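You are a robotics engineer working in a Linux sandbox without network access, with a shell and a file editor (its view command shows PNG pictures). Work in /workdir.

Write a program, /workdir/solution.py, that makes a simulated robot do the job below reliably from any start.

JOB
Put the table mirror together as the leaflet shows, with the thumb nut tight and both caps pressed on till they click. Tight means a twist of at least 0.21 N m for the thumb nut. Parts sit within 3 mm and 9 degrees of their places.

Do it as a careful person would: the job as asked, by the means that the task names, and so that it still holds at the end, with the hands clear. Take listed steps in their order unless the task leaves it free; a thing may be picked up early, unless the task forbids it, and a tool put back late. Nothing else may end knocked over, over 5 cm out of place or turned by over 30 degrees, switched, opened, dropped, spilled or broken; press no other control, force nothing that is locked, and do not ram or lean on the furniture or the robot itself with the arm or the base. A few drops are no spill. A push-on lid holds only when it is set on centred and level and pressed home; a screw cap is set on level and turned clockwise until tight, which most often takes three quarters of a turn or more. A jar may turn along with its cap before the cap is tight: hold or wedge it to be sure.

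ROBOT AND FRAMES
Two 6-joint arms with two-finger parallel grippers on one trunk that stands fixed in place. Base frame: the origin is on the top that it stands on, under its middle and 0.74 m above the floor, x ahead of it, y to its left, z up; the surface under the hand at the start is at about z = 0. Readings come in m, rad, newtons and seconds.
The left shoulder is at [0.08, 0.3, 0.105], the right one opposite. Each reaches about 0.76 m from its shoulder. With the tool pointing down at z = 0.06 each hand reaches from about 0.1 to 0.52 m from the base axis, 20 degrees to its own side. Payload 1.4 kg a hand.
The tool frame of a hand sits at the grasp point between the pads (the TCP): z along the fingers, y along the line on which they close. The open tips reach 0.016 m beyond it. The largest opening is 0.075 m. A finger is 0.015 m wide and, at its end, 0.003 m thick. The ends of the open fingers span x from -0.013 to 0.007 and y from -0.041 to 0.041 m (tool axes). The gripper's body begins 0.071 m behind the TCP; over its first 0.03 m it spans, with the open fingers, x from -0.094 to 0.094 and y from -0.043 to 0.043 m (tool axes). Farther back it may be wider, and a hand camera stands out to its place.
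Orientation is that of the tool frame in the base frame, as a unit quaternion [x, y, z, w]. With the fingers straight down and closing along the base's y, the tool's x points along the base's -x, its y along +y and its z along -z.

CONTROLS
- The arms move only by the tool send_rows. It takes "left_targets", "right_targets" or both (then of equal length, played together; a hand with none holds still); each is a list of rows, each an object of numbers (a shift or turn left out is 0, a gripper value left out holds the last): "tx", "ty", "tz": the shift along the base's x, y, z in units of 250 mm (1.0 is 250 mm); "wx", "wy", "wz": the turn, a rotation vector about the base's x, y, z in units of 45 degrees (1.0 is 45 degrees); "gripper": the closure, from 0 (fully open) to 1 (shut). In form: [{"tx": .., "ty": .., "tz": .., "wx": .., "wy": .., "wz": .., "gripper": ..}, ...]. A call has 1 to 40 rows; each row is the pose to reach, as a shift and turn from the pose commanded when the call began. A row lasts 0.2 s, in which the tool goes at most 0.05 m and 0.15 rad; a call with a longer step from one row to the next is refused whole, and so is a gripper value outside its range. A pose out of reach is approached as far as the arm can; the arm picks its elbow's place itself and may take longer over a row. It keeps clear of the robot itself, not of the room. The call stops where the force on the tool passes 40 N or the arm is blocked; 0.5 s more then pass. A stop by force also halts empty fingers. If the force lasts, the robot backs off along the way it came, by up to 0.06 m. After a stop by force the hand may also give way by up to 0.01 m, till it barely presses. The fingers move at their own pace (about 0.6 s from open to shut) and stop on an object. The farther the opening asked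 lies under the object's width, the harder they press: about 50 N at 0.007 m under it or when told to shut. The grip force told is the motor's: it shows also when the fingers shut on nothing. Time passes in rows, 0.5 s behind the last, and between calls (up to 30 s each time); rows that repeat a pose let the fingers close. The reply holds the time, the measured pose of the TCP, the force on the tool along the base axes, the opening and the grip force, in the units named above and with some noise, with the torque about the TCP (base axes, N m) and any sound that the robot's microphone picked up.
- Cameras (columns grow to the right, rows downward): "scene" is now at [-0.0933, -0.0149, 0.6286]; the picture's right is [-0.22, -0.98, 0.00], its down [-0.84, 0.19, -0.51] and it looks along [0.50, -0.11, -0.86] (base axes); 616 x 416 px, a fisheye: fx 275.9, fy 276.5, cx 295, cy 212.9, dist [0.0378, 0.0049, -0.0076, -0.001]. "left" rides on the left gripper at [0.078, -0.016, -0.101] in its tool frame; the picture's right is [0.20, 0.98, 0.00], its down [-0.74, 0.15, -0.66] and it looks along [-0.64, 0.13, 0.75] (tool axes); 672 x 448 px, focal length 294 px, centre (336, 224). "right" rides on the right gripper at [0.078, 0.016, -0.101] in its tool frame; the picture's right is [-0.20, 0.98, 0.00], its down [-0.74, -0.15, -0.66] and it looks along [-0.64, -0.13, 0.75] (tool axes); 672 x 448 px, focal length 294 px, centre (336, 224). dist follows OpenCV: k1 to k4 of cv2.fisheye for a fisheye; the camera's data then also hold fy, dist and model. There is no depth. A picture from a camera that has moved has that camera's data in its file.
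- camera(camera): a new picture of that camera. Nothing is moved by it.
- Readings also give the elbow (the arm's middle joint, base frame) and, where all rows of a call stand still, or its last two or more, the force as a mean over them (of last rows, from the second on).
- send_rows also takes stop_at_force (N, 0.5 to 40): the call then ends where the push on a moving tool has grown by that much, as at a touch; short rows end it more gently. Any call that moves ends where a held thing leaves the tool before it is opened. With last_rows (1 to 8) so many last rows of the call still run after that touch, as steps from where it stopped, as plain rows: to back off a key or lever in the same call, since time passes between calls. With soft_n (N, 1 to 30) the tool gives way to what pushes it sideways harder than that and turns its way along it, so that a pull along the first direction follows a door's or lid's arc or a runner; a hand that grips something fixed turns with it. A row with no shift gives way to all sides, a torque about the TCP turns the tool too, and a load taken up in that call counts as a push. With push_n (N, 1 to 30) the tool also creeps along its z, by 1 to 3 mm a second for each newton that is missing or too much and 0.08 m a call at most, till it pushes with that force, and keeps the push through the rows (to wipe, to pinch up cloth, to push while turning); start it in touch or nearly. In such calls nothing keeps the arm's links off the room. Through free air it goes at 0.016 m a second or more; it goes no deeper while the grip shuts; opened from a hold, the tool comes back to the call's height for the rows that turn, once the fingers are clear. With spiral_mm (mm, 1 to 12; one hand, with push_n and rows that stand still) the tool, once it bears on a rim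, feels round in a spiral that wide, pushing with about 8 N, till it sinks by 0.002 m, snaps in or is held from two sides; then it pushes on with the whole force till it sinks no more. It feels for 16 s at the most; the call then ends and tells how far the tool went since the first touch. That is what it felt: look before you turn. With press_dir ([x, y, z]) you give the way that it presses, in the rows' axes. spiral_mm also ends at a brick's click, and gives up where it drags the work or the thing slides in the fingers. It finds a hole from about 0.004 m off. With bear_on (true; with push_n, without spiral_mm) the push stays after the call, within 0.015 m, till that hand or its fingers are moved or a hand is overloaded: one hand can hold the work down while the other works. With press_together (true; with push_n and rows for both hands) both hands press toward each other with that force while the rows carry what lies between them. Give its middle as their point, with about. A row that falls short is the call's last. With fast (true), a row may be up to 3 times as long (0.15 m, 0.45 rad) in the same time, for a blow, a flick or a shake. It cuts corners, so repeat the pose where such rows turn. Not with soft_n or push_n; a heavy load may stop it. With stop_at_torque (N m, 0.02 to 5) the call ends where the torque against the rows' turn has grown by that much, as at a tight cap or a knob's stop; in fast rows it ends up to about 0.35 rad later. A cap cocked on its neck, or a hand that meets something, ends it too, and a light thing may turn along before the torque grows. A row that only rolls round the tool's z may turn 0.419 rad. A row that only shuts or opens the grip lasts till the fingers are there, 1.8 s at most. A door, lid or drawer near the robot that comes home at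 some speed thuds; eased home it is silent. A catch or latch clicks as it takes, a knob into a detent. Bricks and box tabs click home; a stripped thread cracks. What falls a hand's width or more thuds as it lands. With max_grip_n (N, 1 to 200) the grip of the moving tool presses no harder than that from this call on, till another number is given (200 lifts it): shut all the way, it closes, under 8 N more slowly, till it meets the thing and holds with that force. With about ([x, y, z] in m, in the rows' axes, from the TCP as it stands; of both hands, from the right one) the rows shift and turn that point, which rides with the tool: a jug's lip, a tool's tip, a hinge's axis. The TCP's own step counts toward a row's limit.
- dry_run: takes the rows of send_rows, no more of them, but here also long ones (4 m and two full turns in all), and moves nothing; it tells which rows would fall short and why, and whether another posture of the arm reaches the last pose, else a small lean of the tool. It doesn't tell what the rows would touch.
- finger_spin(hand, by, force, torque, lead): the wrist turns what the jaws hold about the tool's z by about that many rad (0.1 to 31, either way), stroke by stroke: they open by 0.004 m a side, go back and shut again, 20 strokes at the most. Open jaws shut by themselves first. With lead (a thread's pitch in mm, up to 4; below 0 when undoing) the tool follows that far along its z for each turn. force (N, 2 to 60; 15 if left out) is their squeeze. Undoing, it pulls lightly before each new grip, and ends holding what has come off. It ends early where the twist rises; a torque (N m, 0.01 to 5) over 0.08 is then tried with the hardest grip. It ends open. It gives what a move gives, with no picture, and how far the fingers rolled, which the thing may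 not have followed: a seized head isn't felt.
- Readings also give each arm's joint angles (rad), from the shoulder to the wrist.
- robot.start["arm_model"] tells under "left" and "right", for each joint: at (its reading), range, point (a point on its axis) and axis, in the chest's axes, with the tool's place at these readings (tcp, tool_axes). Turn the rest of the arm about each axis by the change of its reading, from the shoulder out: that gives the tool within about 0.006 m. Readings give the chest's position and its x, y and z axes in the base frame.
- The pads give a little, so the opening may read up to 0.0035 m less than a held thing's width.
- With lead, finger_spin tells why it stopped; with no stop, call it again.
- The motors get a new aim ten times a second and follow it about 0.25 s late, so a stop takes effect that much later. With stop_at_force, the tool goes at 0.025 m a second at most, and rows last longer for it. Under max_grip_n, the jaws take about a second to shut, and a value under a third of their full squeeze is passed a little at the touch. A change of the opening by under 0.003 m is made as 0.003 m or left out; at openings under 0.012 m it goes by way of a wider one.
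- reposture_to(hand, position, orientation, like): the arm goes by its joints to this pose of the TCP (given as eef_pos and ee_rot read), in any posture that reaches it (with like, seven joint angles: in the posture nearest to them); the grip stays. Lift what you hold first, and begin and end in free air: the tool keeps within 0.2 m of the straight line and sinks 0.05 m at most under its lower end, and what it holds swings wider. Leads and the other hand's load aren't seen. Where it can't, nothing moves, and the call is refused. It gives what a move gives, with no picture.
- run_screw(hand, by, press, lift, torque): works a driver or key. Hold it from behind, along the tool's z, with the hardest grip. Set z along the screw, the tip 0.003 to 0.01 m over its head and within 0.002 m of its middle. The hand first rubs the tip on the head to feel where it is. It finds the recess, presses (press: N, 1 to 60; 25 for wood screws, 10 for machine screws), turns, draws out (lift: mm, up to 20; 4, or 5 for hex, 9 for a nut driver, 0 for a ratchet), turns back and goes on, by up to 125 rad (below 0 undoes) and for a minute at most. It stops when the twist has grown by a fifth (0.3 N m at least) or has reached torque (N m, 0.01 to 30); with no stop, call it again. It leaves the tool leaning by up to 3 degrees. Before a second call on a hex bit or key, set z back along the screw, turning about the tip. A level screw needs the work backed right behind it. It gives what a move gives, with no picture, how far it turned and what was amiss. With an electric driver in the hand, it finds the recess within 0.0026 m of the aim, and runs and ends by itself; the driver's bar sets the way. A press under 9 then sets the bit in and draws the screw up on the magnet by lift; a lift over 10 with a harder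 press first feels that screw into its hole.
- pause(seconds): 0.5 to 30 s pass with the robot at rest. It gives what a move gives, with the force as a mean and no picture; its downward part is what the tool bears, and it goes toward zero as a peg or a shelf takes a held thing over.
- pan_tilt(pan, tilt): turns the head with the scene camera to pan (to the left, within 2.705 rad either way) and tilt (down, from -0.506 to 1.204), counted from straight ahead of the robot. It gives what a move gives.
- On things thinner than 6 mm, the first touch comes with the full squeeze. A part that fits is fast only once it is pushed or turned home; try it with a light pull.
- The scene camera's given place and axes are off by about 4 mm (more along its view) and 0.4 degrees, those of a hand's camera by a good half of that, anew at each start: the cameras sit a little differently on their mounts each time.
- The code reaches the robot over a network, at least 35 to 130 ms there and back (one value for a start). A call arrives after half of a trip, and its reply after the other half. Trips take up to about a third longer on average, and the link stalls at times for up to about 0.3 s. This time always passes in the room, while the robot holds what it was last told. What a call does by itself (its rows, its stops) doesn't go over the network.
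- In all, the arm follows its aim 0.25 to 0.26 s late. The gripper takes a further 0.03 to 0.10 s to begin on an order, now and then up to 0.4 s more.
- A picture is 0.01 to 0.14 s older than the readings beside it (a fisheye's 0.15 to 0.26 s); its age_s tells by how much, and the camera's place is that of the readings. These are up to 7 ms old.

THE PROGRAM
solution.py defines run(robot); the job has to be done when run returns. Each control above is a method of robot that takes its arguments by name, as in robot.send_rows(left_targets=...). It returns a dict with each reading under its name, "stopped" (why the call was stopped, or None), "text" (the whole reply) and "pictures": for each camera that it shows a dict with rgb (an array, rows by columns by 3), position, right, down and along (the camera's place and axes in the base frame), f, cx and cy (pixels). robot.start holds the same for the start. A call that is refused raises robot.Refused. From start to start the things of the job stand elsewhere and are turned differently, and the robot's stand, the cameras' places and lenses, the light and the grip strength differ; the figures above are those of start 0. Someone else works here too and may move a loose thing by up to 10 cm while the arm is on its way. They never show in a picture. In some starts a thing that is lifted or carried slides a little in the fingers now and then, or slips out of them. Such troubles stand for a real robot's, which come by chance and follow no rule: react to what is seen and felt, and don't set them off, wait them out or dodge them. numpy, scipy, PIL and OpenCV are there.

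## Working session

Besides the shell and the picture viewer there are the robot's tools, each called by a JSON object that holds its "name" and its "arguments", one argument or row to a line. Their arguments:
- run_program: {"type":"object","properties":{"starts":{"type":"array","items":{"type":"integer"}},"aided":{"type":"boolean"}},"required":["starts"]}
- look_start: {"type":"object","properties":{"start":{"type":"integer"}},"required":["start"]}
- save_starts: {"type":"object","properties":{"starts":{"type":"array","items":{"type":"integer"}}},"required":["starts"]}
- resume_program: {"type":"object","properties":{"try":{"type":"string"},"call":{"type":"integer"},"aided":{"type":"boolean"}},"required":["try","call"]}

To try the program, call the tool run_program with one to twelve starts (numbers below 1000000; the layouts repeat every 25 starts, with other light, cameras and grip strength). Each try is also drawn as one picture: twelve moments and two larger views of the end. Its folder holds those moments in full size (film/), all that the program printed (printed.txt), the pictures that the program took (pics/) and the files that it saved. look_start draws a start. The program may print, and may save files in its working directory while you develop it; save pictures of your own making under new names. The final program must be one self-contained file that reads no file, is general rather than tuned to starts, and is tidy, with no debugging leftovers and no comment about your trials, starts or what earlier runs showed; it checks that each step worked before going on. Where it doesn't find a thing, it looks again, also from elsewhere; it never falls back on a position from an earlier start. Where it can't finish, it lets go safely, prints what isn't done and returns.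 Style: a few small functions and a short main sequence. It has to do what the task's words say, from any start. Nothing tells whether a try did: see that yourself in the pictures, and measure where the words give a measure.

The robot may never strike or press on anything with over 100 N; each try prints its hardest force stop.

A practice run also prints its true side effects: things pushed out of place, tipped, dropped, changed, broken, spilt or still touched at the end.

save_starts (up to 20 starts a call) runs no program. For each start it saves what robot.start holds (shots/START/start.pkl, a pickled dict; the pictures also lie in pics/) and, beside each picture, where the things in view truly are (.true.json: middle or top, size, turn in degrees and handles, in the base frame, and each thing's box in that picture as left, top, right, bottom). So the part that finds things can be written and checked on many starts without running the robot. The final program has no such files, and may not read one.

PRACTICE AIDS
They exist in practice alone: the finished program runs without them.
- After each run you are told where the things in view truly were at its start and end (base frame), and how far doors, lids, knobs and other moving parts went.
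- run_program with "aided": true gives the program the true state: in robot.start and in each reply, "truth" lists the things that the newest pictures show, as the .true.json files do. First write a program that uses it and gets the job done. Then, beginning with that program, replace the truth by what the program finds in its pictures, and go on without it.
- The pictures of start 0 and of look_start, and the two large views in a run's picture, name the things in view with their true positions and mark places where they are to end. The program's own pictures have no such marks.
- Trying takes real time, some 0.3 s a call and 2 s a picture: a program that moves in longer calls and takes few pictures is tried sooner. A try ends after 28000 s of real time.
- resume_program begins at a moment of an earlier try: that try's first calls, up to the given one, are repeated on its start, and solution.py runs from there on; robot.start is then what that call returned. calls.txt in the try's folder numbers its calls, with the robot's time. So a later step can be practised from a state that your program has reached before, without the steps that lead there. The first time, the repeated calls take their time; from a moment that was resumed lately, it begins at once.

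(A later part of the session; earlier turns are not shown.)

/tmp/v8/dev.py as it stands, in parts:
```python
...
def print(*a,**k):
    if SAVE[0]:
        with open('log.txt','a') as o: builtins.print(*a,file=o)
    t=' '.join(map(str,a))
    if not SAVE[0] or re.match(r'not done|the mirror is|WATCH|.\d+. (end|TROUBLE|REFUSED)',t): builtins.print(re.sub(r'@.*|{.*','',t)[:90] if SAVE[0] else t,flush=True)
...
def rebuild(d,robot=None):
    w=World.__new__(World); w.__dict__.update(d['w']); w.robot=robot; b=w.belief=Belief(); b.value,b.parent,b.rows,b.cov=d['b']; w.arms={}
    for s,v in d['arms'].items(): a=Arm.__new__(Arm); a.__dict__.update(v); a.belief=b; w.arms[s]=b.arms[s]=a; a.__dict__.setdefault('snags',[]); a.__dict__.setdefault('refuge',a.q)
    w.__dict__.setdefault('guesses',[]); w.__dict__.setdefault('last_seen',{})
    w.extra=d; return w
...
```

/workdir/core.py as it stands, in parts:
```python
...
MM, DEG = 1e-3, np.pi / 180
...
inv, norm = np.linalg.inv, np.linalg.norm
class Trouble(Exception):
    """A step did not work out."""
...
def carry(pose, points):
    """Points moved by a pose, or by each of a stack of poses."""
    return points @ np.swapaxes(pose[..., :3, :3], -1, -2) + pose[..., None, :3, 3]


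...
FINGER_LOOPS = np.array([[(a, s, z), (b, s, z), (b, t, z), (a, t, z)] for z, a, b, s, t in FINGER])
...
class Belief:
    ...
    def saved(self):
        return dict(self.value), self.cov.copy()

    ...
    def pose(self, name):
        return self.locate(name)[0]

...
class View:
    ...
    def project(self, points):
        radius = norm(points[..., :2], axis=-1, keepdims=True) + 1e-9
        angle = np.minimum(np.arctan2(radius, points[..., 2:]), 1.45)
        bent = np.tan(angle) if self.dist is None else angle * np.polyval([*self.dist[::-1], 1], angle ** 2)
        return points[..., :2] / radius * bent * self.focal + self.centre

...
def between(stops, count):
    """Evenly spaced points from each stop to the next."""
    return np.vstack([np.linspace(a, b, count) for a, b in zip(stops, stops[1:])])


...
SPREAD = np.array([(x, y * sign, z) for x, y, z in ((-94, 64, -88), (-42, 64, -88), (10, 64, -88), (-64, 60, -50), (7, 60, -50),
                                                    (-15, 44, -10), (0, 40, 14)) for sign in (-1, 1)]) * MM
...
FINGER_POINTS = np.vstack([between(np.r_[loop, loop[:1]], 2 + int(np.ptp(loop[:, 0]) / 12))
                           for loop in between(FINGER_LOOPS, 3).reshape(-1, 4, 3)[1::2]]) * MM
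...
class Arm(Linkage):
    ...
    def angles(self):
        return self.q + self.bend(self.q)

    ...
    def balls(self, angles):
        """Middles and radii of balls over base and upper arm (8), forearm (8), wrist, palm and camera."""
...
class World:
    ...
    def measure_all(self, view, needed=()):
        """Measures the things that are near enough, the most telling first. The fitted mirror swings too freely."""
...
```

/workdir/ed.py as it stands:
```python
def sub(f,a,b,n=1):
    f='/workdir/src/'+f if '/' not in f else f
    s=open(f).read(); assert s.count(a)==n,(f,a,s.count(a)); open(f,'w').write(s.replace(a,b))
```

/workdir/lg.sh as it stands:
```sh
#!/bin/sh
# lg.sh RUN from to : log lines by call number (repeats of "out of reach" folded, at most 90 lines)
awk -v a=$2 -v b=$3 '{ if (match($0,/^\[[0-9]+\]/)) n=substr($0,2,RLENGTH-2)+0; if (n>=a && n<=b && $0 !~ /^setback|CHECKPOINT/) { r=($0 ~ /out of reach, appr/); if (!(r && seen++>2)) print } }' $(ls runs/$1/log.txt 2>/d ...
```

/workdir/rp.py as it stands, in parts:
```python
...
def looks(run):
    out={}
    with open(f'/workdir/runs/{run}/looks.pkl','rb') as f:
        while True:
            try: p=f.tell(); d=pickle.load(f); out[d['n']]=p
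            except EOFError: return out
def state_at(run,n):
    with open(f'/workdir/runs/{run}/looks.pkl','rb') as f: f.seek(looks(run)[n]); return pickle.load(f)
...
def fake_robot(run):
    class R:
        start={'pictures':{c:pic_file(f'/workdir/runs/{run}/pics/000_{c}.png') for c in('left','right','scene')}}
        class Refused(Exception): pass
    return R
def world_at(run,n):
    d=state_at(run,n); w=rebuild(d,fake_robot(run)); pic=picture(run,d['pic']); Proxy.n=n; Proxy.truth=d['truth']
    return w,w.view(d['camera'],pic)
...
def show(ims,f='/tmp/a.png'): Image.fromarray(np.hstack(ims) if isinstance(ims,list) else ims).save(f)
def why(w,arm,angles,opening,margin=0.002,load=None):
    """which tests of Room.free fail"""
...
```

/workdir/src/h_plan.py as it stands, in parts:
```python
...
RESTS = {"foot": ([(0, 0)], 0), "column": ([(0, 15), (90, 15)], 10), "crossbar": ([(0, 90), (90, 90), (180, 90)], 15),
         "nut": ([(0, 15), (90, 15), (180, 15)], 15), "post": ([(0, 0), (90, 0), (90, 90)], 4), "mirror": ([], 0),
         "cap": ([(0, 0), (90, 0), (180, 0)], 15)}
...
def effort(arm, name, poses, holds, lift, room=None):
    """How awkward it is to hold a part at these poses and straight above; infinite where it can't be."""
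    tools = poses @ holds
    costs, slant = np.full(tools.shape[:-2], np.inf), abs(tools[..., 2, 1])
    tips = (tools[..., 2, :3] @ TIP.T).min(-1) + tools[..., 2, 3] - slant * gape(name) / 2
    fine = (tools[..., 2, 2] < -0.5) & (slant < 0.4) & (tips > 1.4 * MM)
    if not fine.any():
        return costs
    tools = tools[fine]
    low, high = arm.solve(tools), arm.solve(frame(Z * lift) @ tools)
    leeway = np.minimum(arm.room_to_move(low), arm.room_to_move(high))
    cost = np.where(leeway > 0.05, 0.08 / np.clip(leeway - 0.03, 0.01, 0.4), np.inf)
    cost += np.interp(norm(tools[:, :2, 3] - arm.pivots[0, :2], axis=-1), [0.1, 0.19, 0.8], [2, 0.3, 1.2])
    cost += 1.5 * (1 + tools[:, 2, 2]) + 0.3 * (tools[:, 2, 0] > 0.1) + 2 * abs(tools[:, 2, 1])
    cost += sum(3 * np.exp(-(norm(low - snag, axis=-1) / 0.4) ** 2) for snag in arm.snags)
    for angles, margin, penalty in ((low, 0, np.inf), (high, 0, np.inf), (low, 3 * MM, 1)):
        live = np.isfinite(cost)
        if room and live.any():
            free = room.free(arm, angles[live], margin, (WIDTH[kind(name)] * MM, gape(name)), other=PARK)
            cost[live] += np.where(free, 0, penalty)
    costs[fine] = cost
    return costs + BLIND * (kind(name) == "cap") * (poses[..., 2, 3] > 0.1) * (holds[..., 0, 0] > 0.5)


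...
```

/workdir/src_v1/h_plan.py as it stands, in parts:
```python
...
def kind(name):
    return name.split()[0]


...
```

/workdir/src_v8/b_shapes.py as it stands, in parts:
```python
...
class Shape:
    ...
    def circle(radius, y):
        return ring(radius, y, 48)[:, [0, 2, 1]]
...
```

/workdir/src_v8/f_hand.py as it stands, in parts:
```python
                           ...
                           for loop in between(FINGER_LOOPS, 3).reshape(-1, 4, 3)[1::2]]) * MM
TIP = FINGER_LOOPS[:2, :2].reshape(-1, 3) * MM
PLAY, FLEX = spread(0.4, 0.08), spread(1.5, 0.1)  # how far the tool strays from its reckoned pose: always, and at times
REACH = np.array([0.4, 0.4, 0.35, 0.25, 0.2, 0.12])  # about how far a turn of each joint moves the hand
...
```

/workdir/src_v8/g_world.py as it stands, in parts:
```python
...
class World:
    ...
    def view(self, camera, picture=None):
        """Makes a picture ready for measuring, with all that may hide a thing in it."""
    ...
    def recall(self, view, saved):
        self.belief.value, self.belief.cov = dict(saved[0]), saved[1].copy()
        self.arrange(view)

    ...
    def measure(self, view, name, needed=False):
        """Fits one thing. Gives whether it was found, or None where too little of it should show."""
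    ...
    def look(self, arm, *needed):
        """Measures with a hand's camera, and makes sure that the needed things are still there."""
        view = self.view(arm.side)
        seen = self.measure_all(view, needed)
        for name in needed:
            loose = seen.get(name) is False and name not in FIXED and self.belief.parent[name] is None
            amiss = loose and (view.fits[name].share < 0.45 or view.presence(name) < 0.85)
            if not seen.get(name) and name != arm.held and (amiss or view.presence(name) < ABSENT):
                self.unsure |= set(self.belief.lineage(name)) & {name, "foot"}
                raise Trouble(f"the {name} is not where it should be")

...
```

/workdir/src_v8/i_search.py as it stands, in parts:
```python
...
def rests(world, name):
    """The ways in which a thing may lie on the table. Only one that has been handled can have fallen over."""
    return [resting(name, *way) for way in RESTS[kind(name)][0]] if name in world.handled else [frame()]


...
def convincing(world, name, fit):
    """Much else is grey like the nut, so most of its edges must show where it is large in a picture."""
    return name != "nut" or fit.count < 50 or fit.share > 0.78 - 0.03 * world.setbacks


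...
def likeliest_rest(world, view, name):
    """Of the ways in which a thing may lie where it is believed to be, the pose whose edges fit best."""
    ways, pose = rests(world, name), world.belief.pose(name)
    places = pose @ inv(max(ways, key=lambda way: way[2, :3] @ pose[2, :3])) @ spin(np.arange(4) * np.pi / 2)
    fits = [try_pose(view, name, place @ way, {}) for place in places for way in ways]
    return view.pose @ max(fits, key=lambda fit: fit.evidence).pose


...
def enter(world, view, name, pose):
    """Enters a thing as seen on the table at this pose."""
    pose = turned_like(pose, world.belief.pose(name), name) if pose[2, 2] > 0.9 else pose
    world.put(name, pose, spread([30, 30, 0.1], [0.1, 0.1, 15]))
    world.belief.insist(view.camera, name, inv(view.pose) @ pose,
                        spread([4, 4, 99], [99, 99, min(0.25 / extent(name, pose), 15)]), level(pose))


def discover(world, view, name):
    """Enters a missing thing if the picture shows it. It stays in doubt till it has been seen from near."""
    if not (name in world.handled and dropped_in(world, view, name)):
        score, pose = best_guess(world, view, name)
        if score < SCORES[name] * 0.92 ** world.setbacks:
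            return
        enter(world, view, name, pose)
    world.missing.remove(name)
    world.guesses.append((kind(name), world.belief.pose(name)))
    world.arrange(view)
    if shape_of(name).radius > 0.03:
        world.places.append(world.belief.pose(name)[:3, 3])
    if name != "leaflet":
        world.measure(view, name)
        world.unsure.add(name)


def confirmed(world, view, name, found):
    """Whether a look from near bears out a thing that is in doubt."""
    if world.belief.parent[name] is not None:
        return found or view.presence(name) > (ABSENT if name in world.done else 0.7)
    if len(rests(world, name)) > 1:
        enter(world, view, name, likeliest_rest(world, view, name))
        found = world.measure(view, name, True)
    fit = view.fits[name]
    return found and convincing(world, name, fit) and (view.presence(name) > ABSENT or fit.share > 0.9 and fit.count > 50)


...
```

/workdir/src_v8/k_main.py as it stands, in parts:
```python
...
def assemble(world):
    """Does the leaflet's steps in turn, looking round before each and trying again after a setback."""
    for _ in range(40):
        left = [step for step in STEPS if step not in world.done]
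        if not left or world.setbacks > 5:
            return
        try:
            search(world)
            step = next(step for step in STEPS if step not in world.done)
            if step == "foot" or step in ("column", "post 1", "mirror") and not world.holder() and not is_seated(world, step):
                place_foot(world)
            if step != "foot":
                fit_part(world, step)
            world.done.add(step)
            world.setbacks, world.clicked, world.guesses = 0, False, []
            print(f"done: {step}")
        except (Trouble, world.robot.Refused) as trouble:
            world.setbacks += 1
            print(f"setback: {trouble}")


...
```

View /tmp/a.png

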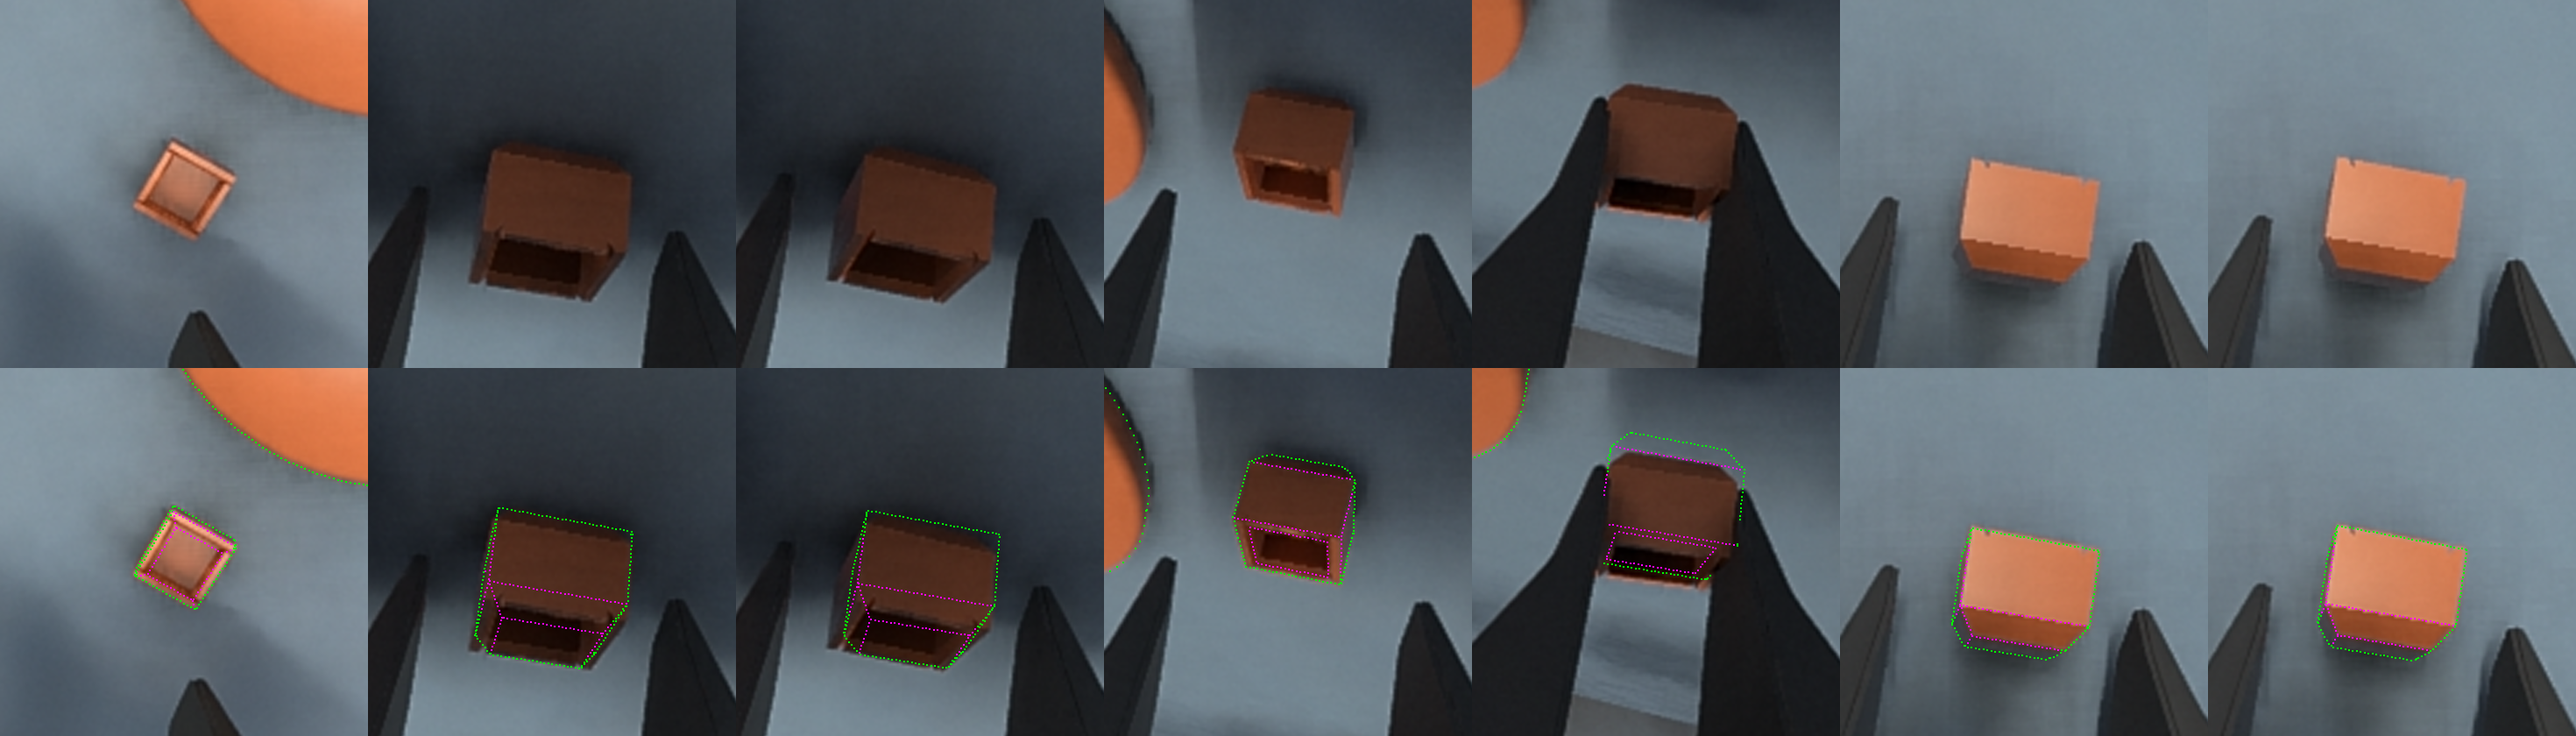

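```bash
cd /workdir && export OMP_NUM_THREADS=1; cat > t_s3.py <<'E'
from rp import *
run='041_start355'
for n in (390,446,449,453):
    d=state_at(run,n); w=rebuild(d,fake_robot(run)); arm=w.arms['left']; T=w.belief.pose('left')
    m,r=arm.balls(arm.angles())
    builtins.print(n,T[:3].round(3)*[1,1,1,1000],'balls low',((m[:,2]-r)*1e3).round()[14:],'spread',(carry(T,SPREAD)[:,2]*1e3).round(),'box',(carry(T,np.array([(-94,y,z) for y in(-43,43) for z in(-71,-101)])*MM)[:,2]*1e3).round(), arm.q, why(w,arm,arm.angles(),0.043))
w,v=world_at(run,449); show(cv2.resize(v.rgb.astype(np.uint8)[100:380,60:420],None,fx=4,fy=4,interpolation=cv2.INTER_CUBIC))
E
timeout 200 python t_s3.py; grep -n "FINGER_LOOPS\|palm" src/b_shapes.py
```

```text
390 [[  0.35   0.86  -0.36 203.  ]
 [  0.61  -0.5   -0.61 116.  ]
 [ -0.71  -0.    -0.7   18.  ]] balls low [197. 123. 129. 118. 118. 118. 118. 100. 100. 100. 100.  83.  83.  83.  82.  65.  65.  65.  65.  95. 116.  67.  48.  28.  30.  13.  10.] spread [147. 147. 110. 110.  73.  73.  99.  99.  49.  49.  36.  36.   8.   8.] box [135. 156. 135. 156.] [ 0.51 -0.11  2.44  0.81  0.73 -1.61] ([], 'own 106', 'lee 0.449')
446 [[ -0.03   1.    -0.04 248.  ]
 [  0.72   0.05   0.69 252.  ]
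 [  0.69  -0.    -0.72  26.  ]] balls low [132.  72.  38.  15.  15.  15.  15.  33.  32.  32.  32.  50.  50.  50.  50.  67.  67.  67.  67.  43.  64.  97. 121. 151. 148. 149. 152.] spread [25. 24. 61. 60. 97. 96. 18. 18. 67. 67. 23. 23. 16. 16.] box [12. 34. 12. 34.] [ 0.78  0.41  2.14  1.22  2.01 -0.62] ([], 'own 61', 'lee 0.316')
449 [[ -0.02   1.    -0.04 248.  ]
 [  0.7    0.04   0.71 253.  ]
 [  0.71  -0.01  -0.7   25.  ]] balls low [126.  67.  32.  12.  12.  11.  11.  30.  29.  29.  29.  47.  47.  47.  47.  65.  65.  65.  64.  39.  60.  95. 119. 149. 147. 148. 151.] spread [21. 20. 58. 57. 95. 94. 16. 15. 66. 65. 22. 21. 16. 15.] box [ 9. 30.  8. 29.] [ 0.78  0.44  2.14  1.22  2.02 -0.61] ([], 'own 61', 'lee 0.311')
453 [[ -0.04   1.    -0.03 250.  ]
 [  0.73   0.05   0.68 249.  ]
 [  0.69   0.    -0.73  25.  ]] balls low [133.  72.  39.  15.  15.  15.  15.  32.  32.  32.  32.  49.  49.  49.  50.  66.  67.  67.  67.  43.  65.  97. 120. 150. 147. 148. 150.] spread [25. 25. 60. 61. 96. 96. 17. 18. 66. 66. 22. 22. 15. 15.] box [12. 34. 13. 34.] [ 0.78  0.42  2.13  1.21  2.01 -0.61] ([], 'own 62', 'lee 0.322')
175:FINGER_LOOPS = np.array([[(a, s, z), (b, s, z), (b, t, z), (a, t, z)] for z, a, b, s, t in FINGER])
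183:        shape.solid(FINGER_LOOPS[k:k + 2])
200:              palm=Shape().box(55, 43, -101, -69, -39),
```

View /tmp/a.png

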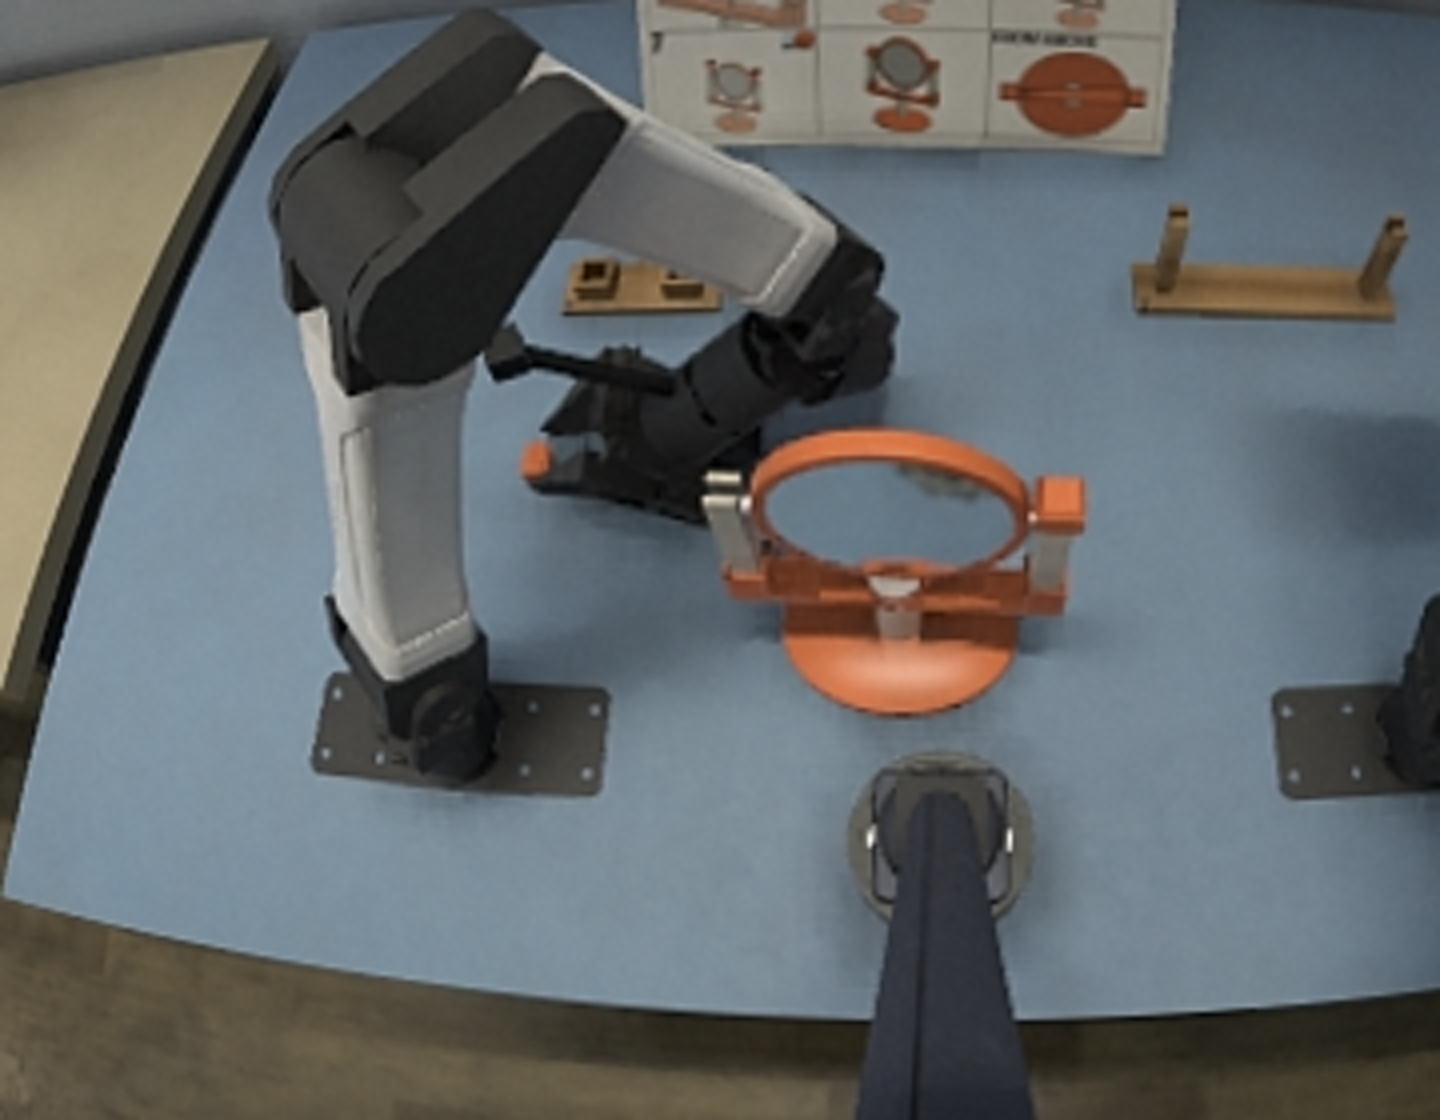

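```bash
cd /workdir && export OMP_NUM_THREADS=1; sed -n 168,202p src/b_shapes.py; cat > t_s3.py <<'E'
from rp import *
run='041_start355'
w,v=world_at(run,449); w.measure_all(v); arm=w.arms['left']; T=inv(v.pose)@w.belief.pose('left'); sc=10
im=cv2.resize(np.clip((v.rgb/255.)**0.55*300,0,255).astype(np.uint8),None,fx=sc,fy=sc,interpolation=cv2.INTER_CUBIC); raw=im.copy()
def dots(P,c):
    for u in v.project(P): cv2.circle(im,tuple(((u+0.5)*sc).round().astype(int).tolist()),2,c,-1)
for s in(-1,1): dots(carry(T,(FINGER_POINTS+Y*arm.opening/2)*[1,s,1]),(0,255,0))
box=np.array([(x,y,z) for x in(-94,16) for y in(-43,43) for z in(-71,-101)])*MM
for a in box:
    for b in box:
        if (a!=b).sum()==1: dots(carry(T,np.linspace(a,b,25)),(255,0,255))
P=carry(w.belief.pose('left'),between(box[[0,2]],10)); P[:,2]=0; dots(carry(inv(v.pose),P),(255,255,0))
c=lambda i:i[170*sc:250*sc,175*sc:285*sc]
show([c(raw),c(im)])
E
timeout 200 python t_s3.py
```

```text
    "rack": rack_shape(),
    "leaflet": leaflet_shape(),
}

# Sections of a finger from its tip to its root: z, x of its two edges, y of its two faces.
FINGER = np.array([(14.7, -3, 6.7, 0, 2.2), (8, -11.4, 7, 0, 3.3), (-10, -24.4, 7, 0.5, 6.5), (-22, -33, 7, 1.5, 10.9),
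                   (-50, -64, 7, 3, 22.6), (-71, -94, 10, 3, 27), (-88, -94, 10, 3, 27)])
FINGER_LOOPS = np.array([[(a, s, z), (b, s, z), (b, t, z), (a, t, z)] for z, a, b, s, t in FINGER])
OPEN = 74.9 * MM


def finger_shape():
    """One finger with its pad in the plane y = 0."""
    shape = Shape()
    for k in range(len(FINGER) - 1):
        shape.solid(FINGER_LOOPS[k:k + 2])
    return shape


def open_hand_shape():
    """The outline of the open fingers, which tells where the hand's camera truly sits."""
    shape = Shape()
    for line in ([(7, 22.6, -50), (7, 10.9, -22), (7, 6.5, -10), (7, 3.1, 9)],
                 [(6.7, 2.2, 14), (6.7, 0.2, 14)], [(4, 0, 14.7), (-3, 0, 14.7)],
                 [(-11.4, 0, 8), (-24.4, 0, -10), (-38.5, 0, -30)]):
        for sign in (-1, 1):
            corners = (np.array(line) + Y * OPEN / MM / 2) * [1, sign, 1]
            shape.lines(corners[:-1], corners[1:])
    return shape


SHAPES.update(finger=finger_shape(), hand=open_hand_shape(),
              palm=Shape().box(55, 43, -101, -69, -39),
              stand=Shape().box(37, 105, 0, 12, 57, 297).box(37, 105, 0, 12, 57, -297)
              .solid([ring(58, 0), ring(58, 35), ring(45, 70)]))
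```

View /tmp/a.png

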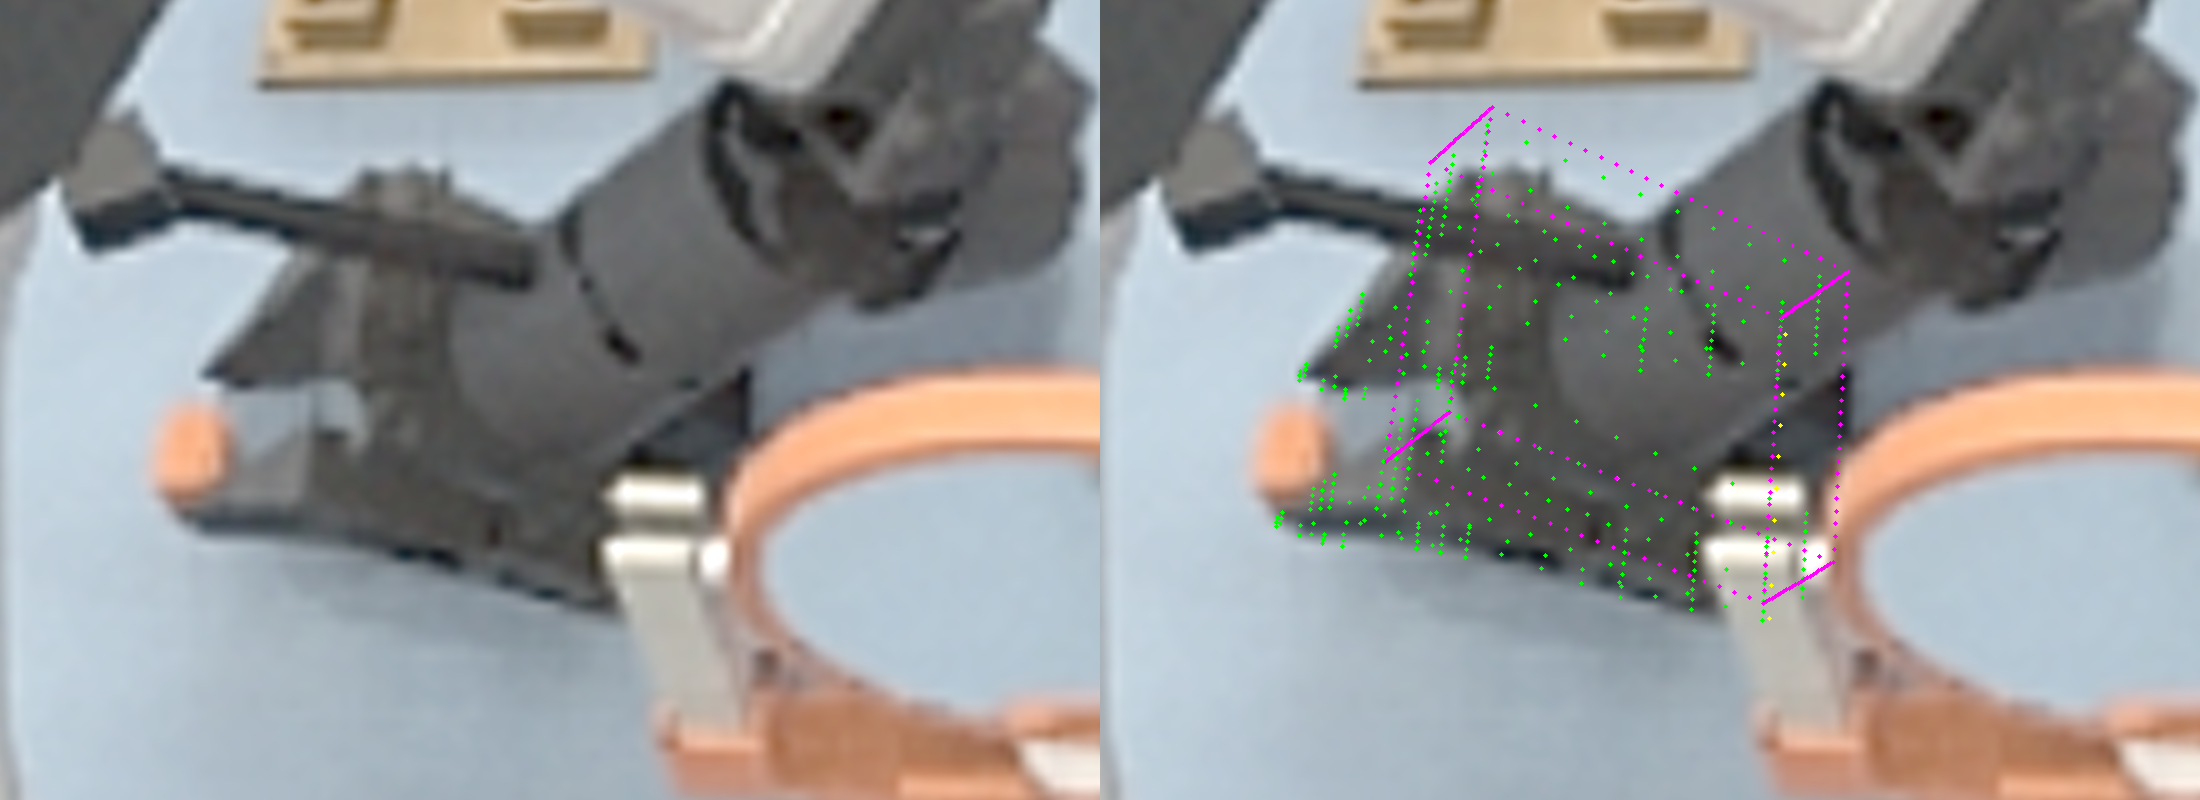

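```bash
cd /workdir && ./lg.sh 041_start366 86 104 260 30; echo; ./lg.sh 041_start362 14 66 200 60; echo; ./lg.sh 041_start362 148 175 200 30
```

```text
[89] lowered column [0.2 0.5 0.9 -0.2 -0.6 0.1]
[92] look r foo 96/144 hol 94/129 pos1 89/141 pos2 86/67 col 98/153 | 
[92] released column foot [0.1 -0.4 0.3 -0.1 -0.2 0.8]
done: column
[93] look s foo 86/74 rac 89/120 hol 84/62 cro 76/64 mir 88/82 cap2 92/28 | 
[93] choice left 11 7.4
[95] send_rows  left : row 29 (row 29: the arm would meet the other arm; short by 0.02 m and 0.052 rad)
[95] TROUBLE the left arm was stopped @ fit_part>fetch>pick>reach_for>approach>travel>follow>send>command
[96] look s foo 90/114 rac 70/53 hol 67>1mm>91/111 cro 89/160 !pos2 44/38 p0.9 !pos1 55/38 p0.9 mir 93/67 col 87/39 cap1 92/28 nut 73/38 | 
[96] choice right 6 7.4
[99] look r cro 99/133 nut 83/130 cap1 93/32 | 
[101] look r cro 97/94 nut 85/146 cap1 99/13 | 
[103] look r cro 95/90 nut 87/145 | 
[104] steered right [0.5 -0.6 0.8 0.3 0.4 0.0] 4 calls
[104] at crossbar pitch 0 roll 0 up -1.0

[17] look r hant 92/181 | 
[18] guess s leaflet 1.18 [0.57 0.1 ] up1
[18] guess s foot 1.2 [ 0.43 -0.32] up1
[18] guess s rack 0.79 [ 0.59 -0.25] up1
[18] guess s holder 1.03 [0.26 0.08] up1
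[18] guess s crossbar 1.19 [0.38 0.06] up1
[18] guess s column 1.26 [ 0.12 -0.02] up1
[18] guess s cap 1 1.13 [ 0.31 -0.08] up1
[18] guess s cap 2 1.04 [ 0.46 -0.16] up1
[18] guess s nut 1.1 [ 0.15 -0.51] up1
[18] look s foo 94/77 rac 76/109 hol 97/81 cro 84/127 col 91/39 cap1 97/42 cap2 99/35 !nut 39/31 p0.4 | 
[19] look l cro 80/146 | 
[20] look r foo 94/94 | 
[22] look l hol 96/95 pos2 83/92 cro 80/105 pos1 81/61 col 73>1mm>86/108 cap1 97/59 | 
[25] look r foo 84/177 mir 82/110 cap1 95/115 cap2 88/74 | 
[28] look l hol 91/89 pos2 80/130 cro 90/113 col 99/90 cap1 94/62 | 
[31] guess r nut 0.46 [ 0.11 -0.41] up1
[31] look r !nut 16/111 p0.0 !nut 18/111 p0.1 | 
[33] guess r nut 0.57 [ 0.62 -0.19] up1
[33] look r rac 72/145 foo 93/152 mir 80/119 cap2 80/129 | 
[34] guess s nut 0.98 [ 0.12 -0.55] up1
[34] look s rac 74>1mm>88/74 foo 93/79 hol 98/81 pos2 85/41 pos1 81/37 cro 85/121 col 94/38 cap1 96/38 cap2 92/30 !nut 19/37 p0.1 | 
[36] look r !nut 19/136 p0.4 | 
[39] guess l nut 0.43 [0.15 0.26] up1
[39] look l  | 
[40] guess s nut 1.06 [ 0.16 -0.53] up1
[40] look s rac 73/116 foo 94/79 hol 99/82 pos2 80/42 pos1 82/37 cro 86/120 mir 81/79 col 97/37 cap1 99/38 cap2 99/30 !nut 36/37 p0.1 | 
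[43] look r !nut 18/147 p0.1 | 
[46] guess l nut 0.56 [0.15 0.58] up1
[46] look l  | 
[47] guess s nut 0.74 [ 0.17 -0.53] up1
[47] look s rac 67/114 foo 93/78 hol 98/83 pos2 79/41 !pos1 57/38 p0.9 cro 86/120 mir 81/80 col 88/37 cap1 99/38 cap2 99/30 | 
[50] guess r nut 0.64 [ 0.62 -0.19] up1
[50] look r rac 96/164 foo 75/142 mir 82/141 | 
[51] guess s nut 0.72 [ 0.16 -0.53] up1
[51] look s rac 77>2mm>87/108 foo 92/55 hol 98/82 pos2 87/40 !pos1 68/38 p0.9 cro 85/120 mir 72/30 col 96/37 cap1 99/38 cap2 92/30 | 
[53] look r rac 88/136 mir 91/122 cap2 95/123 | 
[54] guess s nut 0.74 [ 0.17 -0.54] up1
[54] look s rac 71>1mm>80/114 foo 88/79 hol 98/81 pos2 84/39 !pos1 68/38 p0.9 cro 85/121 mir 93/80 col 99/37 cap1 96/38 cap2 96/30 | 
[55] TROUBLE not found: nut @ _run_module_as_main>_run_code>run>survey>search
[57] guess s nut 0.74 [ 0.16 -0.53] up1
[57] look s rac 71/116 foo 93/79 hol 98/81 pos2 89/39 pos1 70/38 cro 85/121 mir 81/80 col 94/37 cap1 96/38 cap2 96/30 | 
[58] guess l nut 0.71 [0.47 0.29] up1
[58] look l cro 72/66 | 
[59] guess r nut 0.73 [ 0.42 -0.01] up1
[59] look r foo 9>5mm>95/96 cap2 96/62 | 
[61] guess l nut 0.6 [0.13 0.57] up1
[61] look l  | 
[62] guess s nut 0.71 [ 0.19 -0.56] up1
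[62] look s rac 65>1mm>76/112 foo 94/77 hol 99/81 pos2 75/39 !pos1 48/38 p0.9 cro 85/122 mir 86/79 col 99/37 cap1 96/38 cap2 96/30 | 
[65] look r  | 
[66] guess s nut 1.1 [ 0.62 -0.19] up1
[66] look s rac 71/114 foo 68/77 hol 99/81 pos2 84/39 !pos1 60/38 p0.9 cro 84/123 mir 84/81 col 91/37 cap1 96/38 cap2 96/30 nut 75/23 | 

[148] lowered crossbar [-0.4 0.1 0.4 -0.3 -0.2 -0.0]
[151] look l cro 91/99 foo 99/239 hol 90/23 pos1 93/86 col 97/50 cap1 96/97 | 
[151] released crossbar foot [-0.1 -0.5 -0.0 -0.1 0.0 -0.0]
done: crossbar
[152] look s foo 83/66 !cro 62/85 p0.9 !rac 63/44 p0.7 hol 86/74 mir 95/67 col 99/18 | 
[152] choice right 65 8.1
[155] look r !rac 38/80 p0.8 !cap2 62/102 p0.5 nut 16>3mm>94/182 | 
[155] TROUBLE no free way to the nut @ fit_part>fetch>pick>reach_for
[156] look s foo 82/80 cro 74/92 !rac 45/42 p0.5 hol 98/74 pos2 85/41 pos1 82/38 mir 85/73 col 93/18 cap1 99/38 | 
[156] choice right 64 8.2
[158] look r !rac 61/87 p1.0 !mir 55/28 p0.8 cap2 72/173 nut 90/206 cap1 97/41 | 
[160] look r !rac 51/27 p0.9 nut 92/207 | 
[164] look r !rac 69/26 p1.0 nut 93/209 | 
[164] steered right [-1.4 1.0 -0.3 -0.3 -0.2 0.0] 5 calls
[164] at nut pitch -30 roll 0 up -0.9
[167] look r !rac 44/56 p0.9 !mir 58/57 p0.7 nut 96/173 | 
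[167] in hand nut [2.7 0.6 -1.4 4.1 -0.7 -6.6] w28.3
[167] halfway [240.0 -360.0 0.0 0.0 0.0 0.0] [240.0 -360.0 0.0 0.0 0.0 0.0]
[169] look r nut 99/165 | 
[171] look r nut 99/163 | 
[171] steered nut [-1.6 0.1 -0.1 0.3 0.0 -0.2] 3 calls
[174] lowered nut [-0.5 -0.3 4.8 -0.7 0.2 0.5]
```

```bash
cd /workdir && export OMP_NUM_THREADS=1; python - <<'E'
from ed import sub
sub('h_plan.py','''    fine = (tools[..., 2, 2] < -0.5) & (slant < 0.4) & (tips > 1.4 * MM)
''','''    heel = tools[..., 2, :3] @ HEEL + tools[..., 2, 3] - slant * 0.05
    fine = (tools[..., 2, 2] < -0.5) & (slant < 0.4) & (tips > 1.4 * MM) & (heel > 16 * MM)
''')
sub('f_hand.py','''TIP = FINGER_LOOPS[:2, :2].reshape(-1, 3) * MM
''','''TIP, HEEL = FINGER_LOOPS[:2, :2].reshape(-1, 3) * MM, FINGER_LOOPS[5, 0] * MM
''')
sub('i_search.py','''def confirmed(world, view, name, found):''','''def turned_over(world, view, name):
    """Whether a thing on the table clearly lies on another side than believed. If so, it is entered anew."""
    belief, fit = world.belief, view.fits.get(name)
    if belief.parent[name] is not None or len(rests(world, name)) < 2 or not fit or fit.share > 0.8:
        return False
    before, axis = belief.saved(), belief.pose(name)[:3, 2]
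    enter(world, view, name, likeliest_rest(world, view, name))
    if belief.pose(name)[:3, 2] @ axis < 0.7 and world.measure(view, name, True) and view.fits[name].share > fit.share + 0.1:
        return True
    world.recall(view, before)
    view.fits[name] = fit
    return False


def confirmed(world, view, name, found):''')
sub('g_world.py','''        for name in needed:
            loose = seen''','''        for name in needed:
            if turned_over(self, view, name):
                raise Trouble(f"the {name} lies on another side")
            loose = seen''')
sub('i_search.py','fit.share > 0.78 - 0.03 * world.setbacks','fit.share > 0.78 - 0.03 * min(world.setbacks, 5)')
sub('i_search.py','SCORES[name] * 0.92 ** world.setbacks','SCORES[name] * 0.92 ** min(world.setbacks, 5)')
sub('k_main.py','for _ in range(40):','for _ in range(60):')
sub('k_main.py','world.setbacks > 5','world.setbacks > 11')
E
python build.py; cat > t_to.py <<'E'
from rp import *
import os
for run in sorted(sum([[os.path.basename(p) for p in glob.glob('runs/'+a+'*')] for a in sys.argv[1:]],[])):
    for n in looks(run):
        d=state_at(run,n)
        if d['camera']=='scene': continue
        val,par=d['b'][:2]; names=[k for k in d['w']['handled']-d['w']['missing']-d['w']['unsure'] if par[k] is None and len(RESTS[kind(k)][0])>1]
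        if not names: continue
        w,v=world_at(run,n); names=[k for k in names if norm(v.things[k][:3,3])<0.22]
        if not names: continue
        w.measure_all(v,names); W.clear()
        for k in names:
            f=v.fits.get(k); t=time.time(); r=turned_over(w,v,k)
            if f and f.share<=0.8: builtins.print(run,n,k,f'{f.share:.2f} {f.count:.0f}',r,f'{v.fits[k].share:.2f}',w.belief.pose(k)[:3,2],f'{time.time()-t:.1f}s',flush=True)
E
(timeout 400 python t_to.py 041 040 > /tmp/o1.txt 2>&1 &) ; timeout 400 python t_to.py 039 034 > /tmp/o2.txt 2>&1; sleep 15; cat /tmp/o1.txt /tmp/o2.txt | cut -c1-150
```

```text
041_start355 405 cap 2 0.78 171 True 0.94 [ 0.  0. -1.] 3.3s
041_start355 407 cap 2 0.69 150 True 0.93 [ 0.  0. -1.] 3.5s
041_start355 409 cap 2 0.74 128 True 0.86 [ 0.  0. -1.] 2.0s
041_start355 412 cap 2 0.62 154 True 1.00 [ 0.  0. -1.] 1.8s
039_start316 149 crossbar 0.72 123 False 0.72 [ 0. -0.  1.] 3.8s
```

```bash
cd /workdir && sleep 45; pgrep -fa t_to; cat /tmp/o1.txt | cut -c1-150
```

```text
041_start355 405 cap 2 0.78 171 True 0.94 [ 0.  0. -1.] 3.3s
041_start355 407 cap 2 0.69 150 True 0.93 [ 0.  0. -1.] 3.5s
041_start355 409 cap 2 0.74 128 True 0.86 [ 0.  0. -1.] 2.0s
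041_start355 412 cap 2 0.62 154 True 1.00 [ 0.  0. -1.] 1.8s
041_start355 418 cap 2 0.68 152 False 0.68 [ 0. -0.  1.] 2.5s
041_start355 422 cap 2 0.61 149 True 0.95 [-0.  0. -1.] 2.7s
041_start355 446 cap 2 0.75 131 False 0.75 [ 0.05 -1.   -0.  ] 2.6s
041_start362 177 nut 0.76 173 False 0.76 [-0.  0.  1.] 3.0s
```

```bash
cd /workdir && cat res.py; cat X.py; sed -n 120,220p dev.py; ls runs/041_start355/*.pkl
```

```text
import json,glob
from PIL import Image
def pic_file(f):
    j=json.load(open(f[:-4]+'.json')); j['rgb']=np.array(Image.open(f).convert('RGB')); return j
def resume(robot,run,n):
    with open(f'/workdir/runs/{run}/looks.pkl','rb') as f:
        while True:
            d=pickle.load(f)
            if d['n']==n: break
    P=Proxy(robot); w=rebuild(d,P); Proxy.n=n; W[:]=[w]
    P.start={'pictures':{c:pic_file(f'/workdir/runs/{run}/pics/000_{c}.png') for c in('left','right','scene')}}
    return w,d['camera']
def side_posture(world,arm,point,across):
    room,rng,options=Room(world,world.poses()),world.rng,[]
    aims=point-arm.pivots[0]
    angles=rng.uniform([-0.9,-0.9,0.4,-1.0,0.9,-1.6],[0.9,1,2.4,0.3,2.2,1.6],(6000,6))
    angles[:,0]+=np.arctan2(aims[1],aims[0])*arm.axes[0,2]; angles[:,3]+=np.pi-angles[:,1]-angles[:,2]
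    p=carry(inv(arm.tool_at(angles)@arm.mount),point[None])[:,0]; cam=(arm.tool_at(angles)@arm.mount)[:,:3,3]
    d=norm(p,axis=1); ok=(d>0.12)&(d<0.3)&(p[:,2]>0.75*d)
    angles,cam,d=angles[ok],cam[ok],d[ok]
    score=norm(np.cross((point-cam)/d[:,None],across),axis=1)/d
    view=View(arm.side+' camera',world.robot.start['pictures'][arm.side])
    free=room.free(arm,angles,0.02,OPEN)
    for k in np.argsort(-score*free)[:60]:
        world.arrange(view,angles[k])
        if free[k]: options.append((score[k]*view.visible(carry(inv(view.pose),point+ring(0.014,0.004,8))).mean(),k))
    s,k=max(options); say('side posture',s,d[k],cam[k],angles[k],len(options)); return angles[k]
exec(open('/workdir/res.py').read())
def tr(tag):
    say(tag,' '.join(f"{t['name'].split()[-1][:3]} z{t['centre'][2]} y{t['yaw']:.0f}" for t in Proxy.truth or [] if t['name'].split()[-1] in('foot','nut','crossbar')))
CNT=[0]
def run(robot):
    watchdog(900); w,cam=resume(robot,'034_start278',238); arm=w.arms['right']; o=w.arms['left']
    w.look(arm,'foot','nut'); tr('start')
    first,last,unrolled=495*DEG,315*DEG,405*DEG
    yaw=last-w.offset(arm.side,over_nut(w,last))[5]
    def snap(tag):
        w.robot.camera(camera='right'); r=w.robot.last if hasattr(w.robot,'last') else {}
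        T=w.belief.pose('right'); c=w.belief.pose('crossbar'); tips=carry(inv(c)@T,np.array([[0.002,s*arm.opening/2,0.0147] for s in(1,-1)]))*1e3
        tr(f"{tag} tip z {tips[:,2].round(1)-9.5} az {np.degrees(np.arctan2(tips[0,1],tips[0,0])):.0f} w{arm.opening*1e3:.0f} M{r['right_moment'][2]:.2f} F{r['right_ft_force'][2]:.0f}")
    @wrap(G,'swivel')
    def _(f,w,arm,start,end,*a,**k):
        r=f(w,arm,start,end,*a,**k)
        CNT[0]+=1
        if abs(end-start)>0.6 or end==start or CNT[0]%3==0: snap(f'sw {(end-start)/DEG:.0f} {a[:1]}')
        return r
    for stroke in range(4):
        end,yaw=yaw,on_flats(w,first-10*DEG); swivel_back(w,arm,end,yaw)
        seize(w,arm,'nut'); snap('seized')
        stopped=run_down(w,arm,yaw,last,True)
        yaw=let_go_of_nut(w,arm,yaw)
        if stopped:
            yaw,tight=cinch(w,arm,yaw,on_flats(w,unrolled+10*DEG))
            if tight: break
    s,T=f(w,view,name)
    if s>0.4: say('guess',view.camera[0],name,round(s,2),'' if T is None else f'{T[:2,3]} up{T[2,2]:.0f}')
    return s,T
@wrap(G,'search')
def _(f,w):
    checkpoint(w,next((s for s in STEPS if s not in w.done),'')); return f(w)
@wrap(G,'steer')
def _(f,w,arm,mover,goal,*a):
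    n=Proxy.n; f(w,arm,mover,goal,*a); log('steered',mover,w.offset(mover,goal()),Proxy.n-n,'calls')
@wrap(G,'lower')
def _(f,w,arm,goal,way,lag):
    f(w,arm,goal,way,lag); log('lowered',arm.held,w.offset(arm.held,goal))
@wrap(G,'choices')
def _(f,w,name,costs):
    for arm,k in f(w,name,costs): log('choice',arm.side,k,f'{costs[SIDES.index(arm.side),k]:.1f}'); yield arm,k
@wrap(G,'seize')
def _(f,w,arm,name):
    g=w.grip
    def grip(a,o):
        g(a,o)
        if o==0 and not -4<a.opening/MM-WIDTH[w.handle(name)]<5: log('shut at',a.opening*1e3)
    w.grip=grip
    try: f(w,arm,name)
    finally: del w.grip
@wrap(World,'back_off')
def _(f,w,arm):
    log('NO ROUTE, rising'); return f(w,arm)
@wrap(G,'reach_for')
def _(f,w,arm,name,holds):
    w.hold=h=f(w,arm,name,holds); log('at',name,f'pitch {np.degrees(np.arcsin(-h[2,0])):.0f} roll {np.degrees(np.arcsin(h[2,1])):.0f} up {h[2,2]:.1f}'); return h
@wrap(G,'pick')
def _(f,w,name,costs):
    arm=f(w,name,costs); log('in hand',name,unframe(w.belief.value[name]@w.hold),f'w{arm.opening*1e3:.1f}'); return arm
@wrap(G,'release')
def _(f,w,arm,parent,pose):
    name=arm.held; f(w,arm,parent,pose); log('released',name,parent,w.offset(name,pose))
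@wrap(G,'choose_site')
def _(f,w,steps):
    t=time.process_time(); s=f(w,steps); log('site','none' if s is None else 'stay' if np.allclose(s,w.belief.pose('foot')) else unframe(s),len(steps),f'{time.process_time()-t:.0f}s',' '.join(EFF[:1]+sorted(EFF,key=float)[:1])); EFF.clear(); return s
EFF=[]
@wrap(G,'site_effort')
def _(f,*a):
    c=f(*a); EFF.append(f'{c:.1f}'); return c
@wrap(G,'halfway')
def _(f,w,*a):
    s=f(w,*a); log('halfway',unframe(s[0]),unframe(s[1])); return s
@wrap(G,'let_go_of_nut')
def _(f,w,arm,start):
    y=f(w,arm,start); log('stroke',f'{(y-start)/DEG:.0f}',f"z{w.offset('nut',seat(w,'nut'))[2]*1e3:.1f}",'M',*MOM); MOM.clear(); return y
MOM=[]
@wrap(G,'swivel')
def _(f,w,arm,start,end,*a,**k):
    r=f(w,arm,start,end,*a,**k)
    if end<start: MOM.append(r[arm.side+'_moment'][2])
    return r
@wrap(Trouble,'__init__')
def _(f,s,*a):
    import traceback; f(s,*a); log('TROUBLE',*a,'@','>'.join(x.name for x in traceback.extract_stack() if x.name not in('_','<lambda>','<module>'))[-90:])
@wrap(G,'run')
def _(f,robot):
    watchdog(2400); SAVE[0]=True; f(Proxy(robot)); log('end',f'{time.time()-T00:.0f}s cpu {time.process_time():.0f}',{k:round(v) for k,v in WALL.items()})
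runs/041_start355/ck_017.pkl
runs/041_start355/ck_044.pkl
runs/041_start355/ck_068.pkl
runs/041_start355/ck_100.pkl
runs/041_start355/ck_127.pkl
runs/041_start355/ck_276.pkl
runs/041_start355/ck_302.pkl
runs/041_start355/ck_325.pkl
runs/041_start355/ck_349.pkl
runs/041_start355/ck_381.pkl
runs/041_start355/ck_394.pkl
runs/041_start355/ck_412.pkl
runs/041_start355/ck_422.pkl
runs/041_start355/ck_435.pkl
runs/041_start355/ck_448.pkl
runs/041_start355/looks.pkl
```

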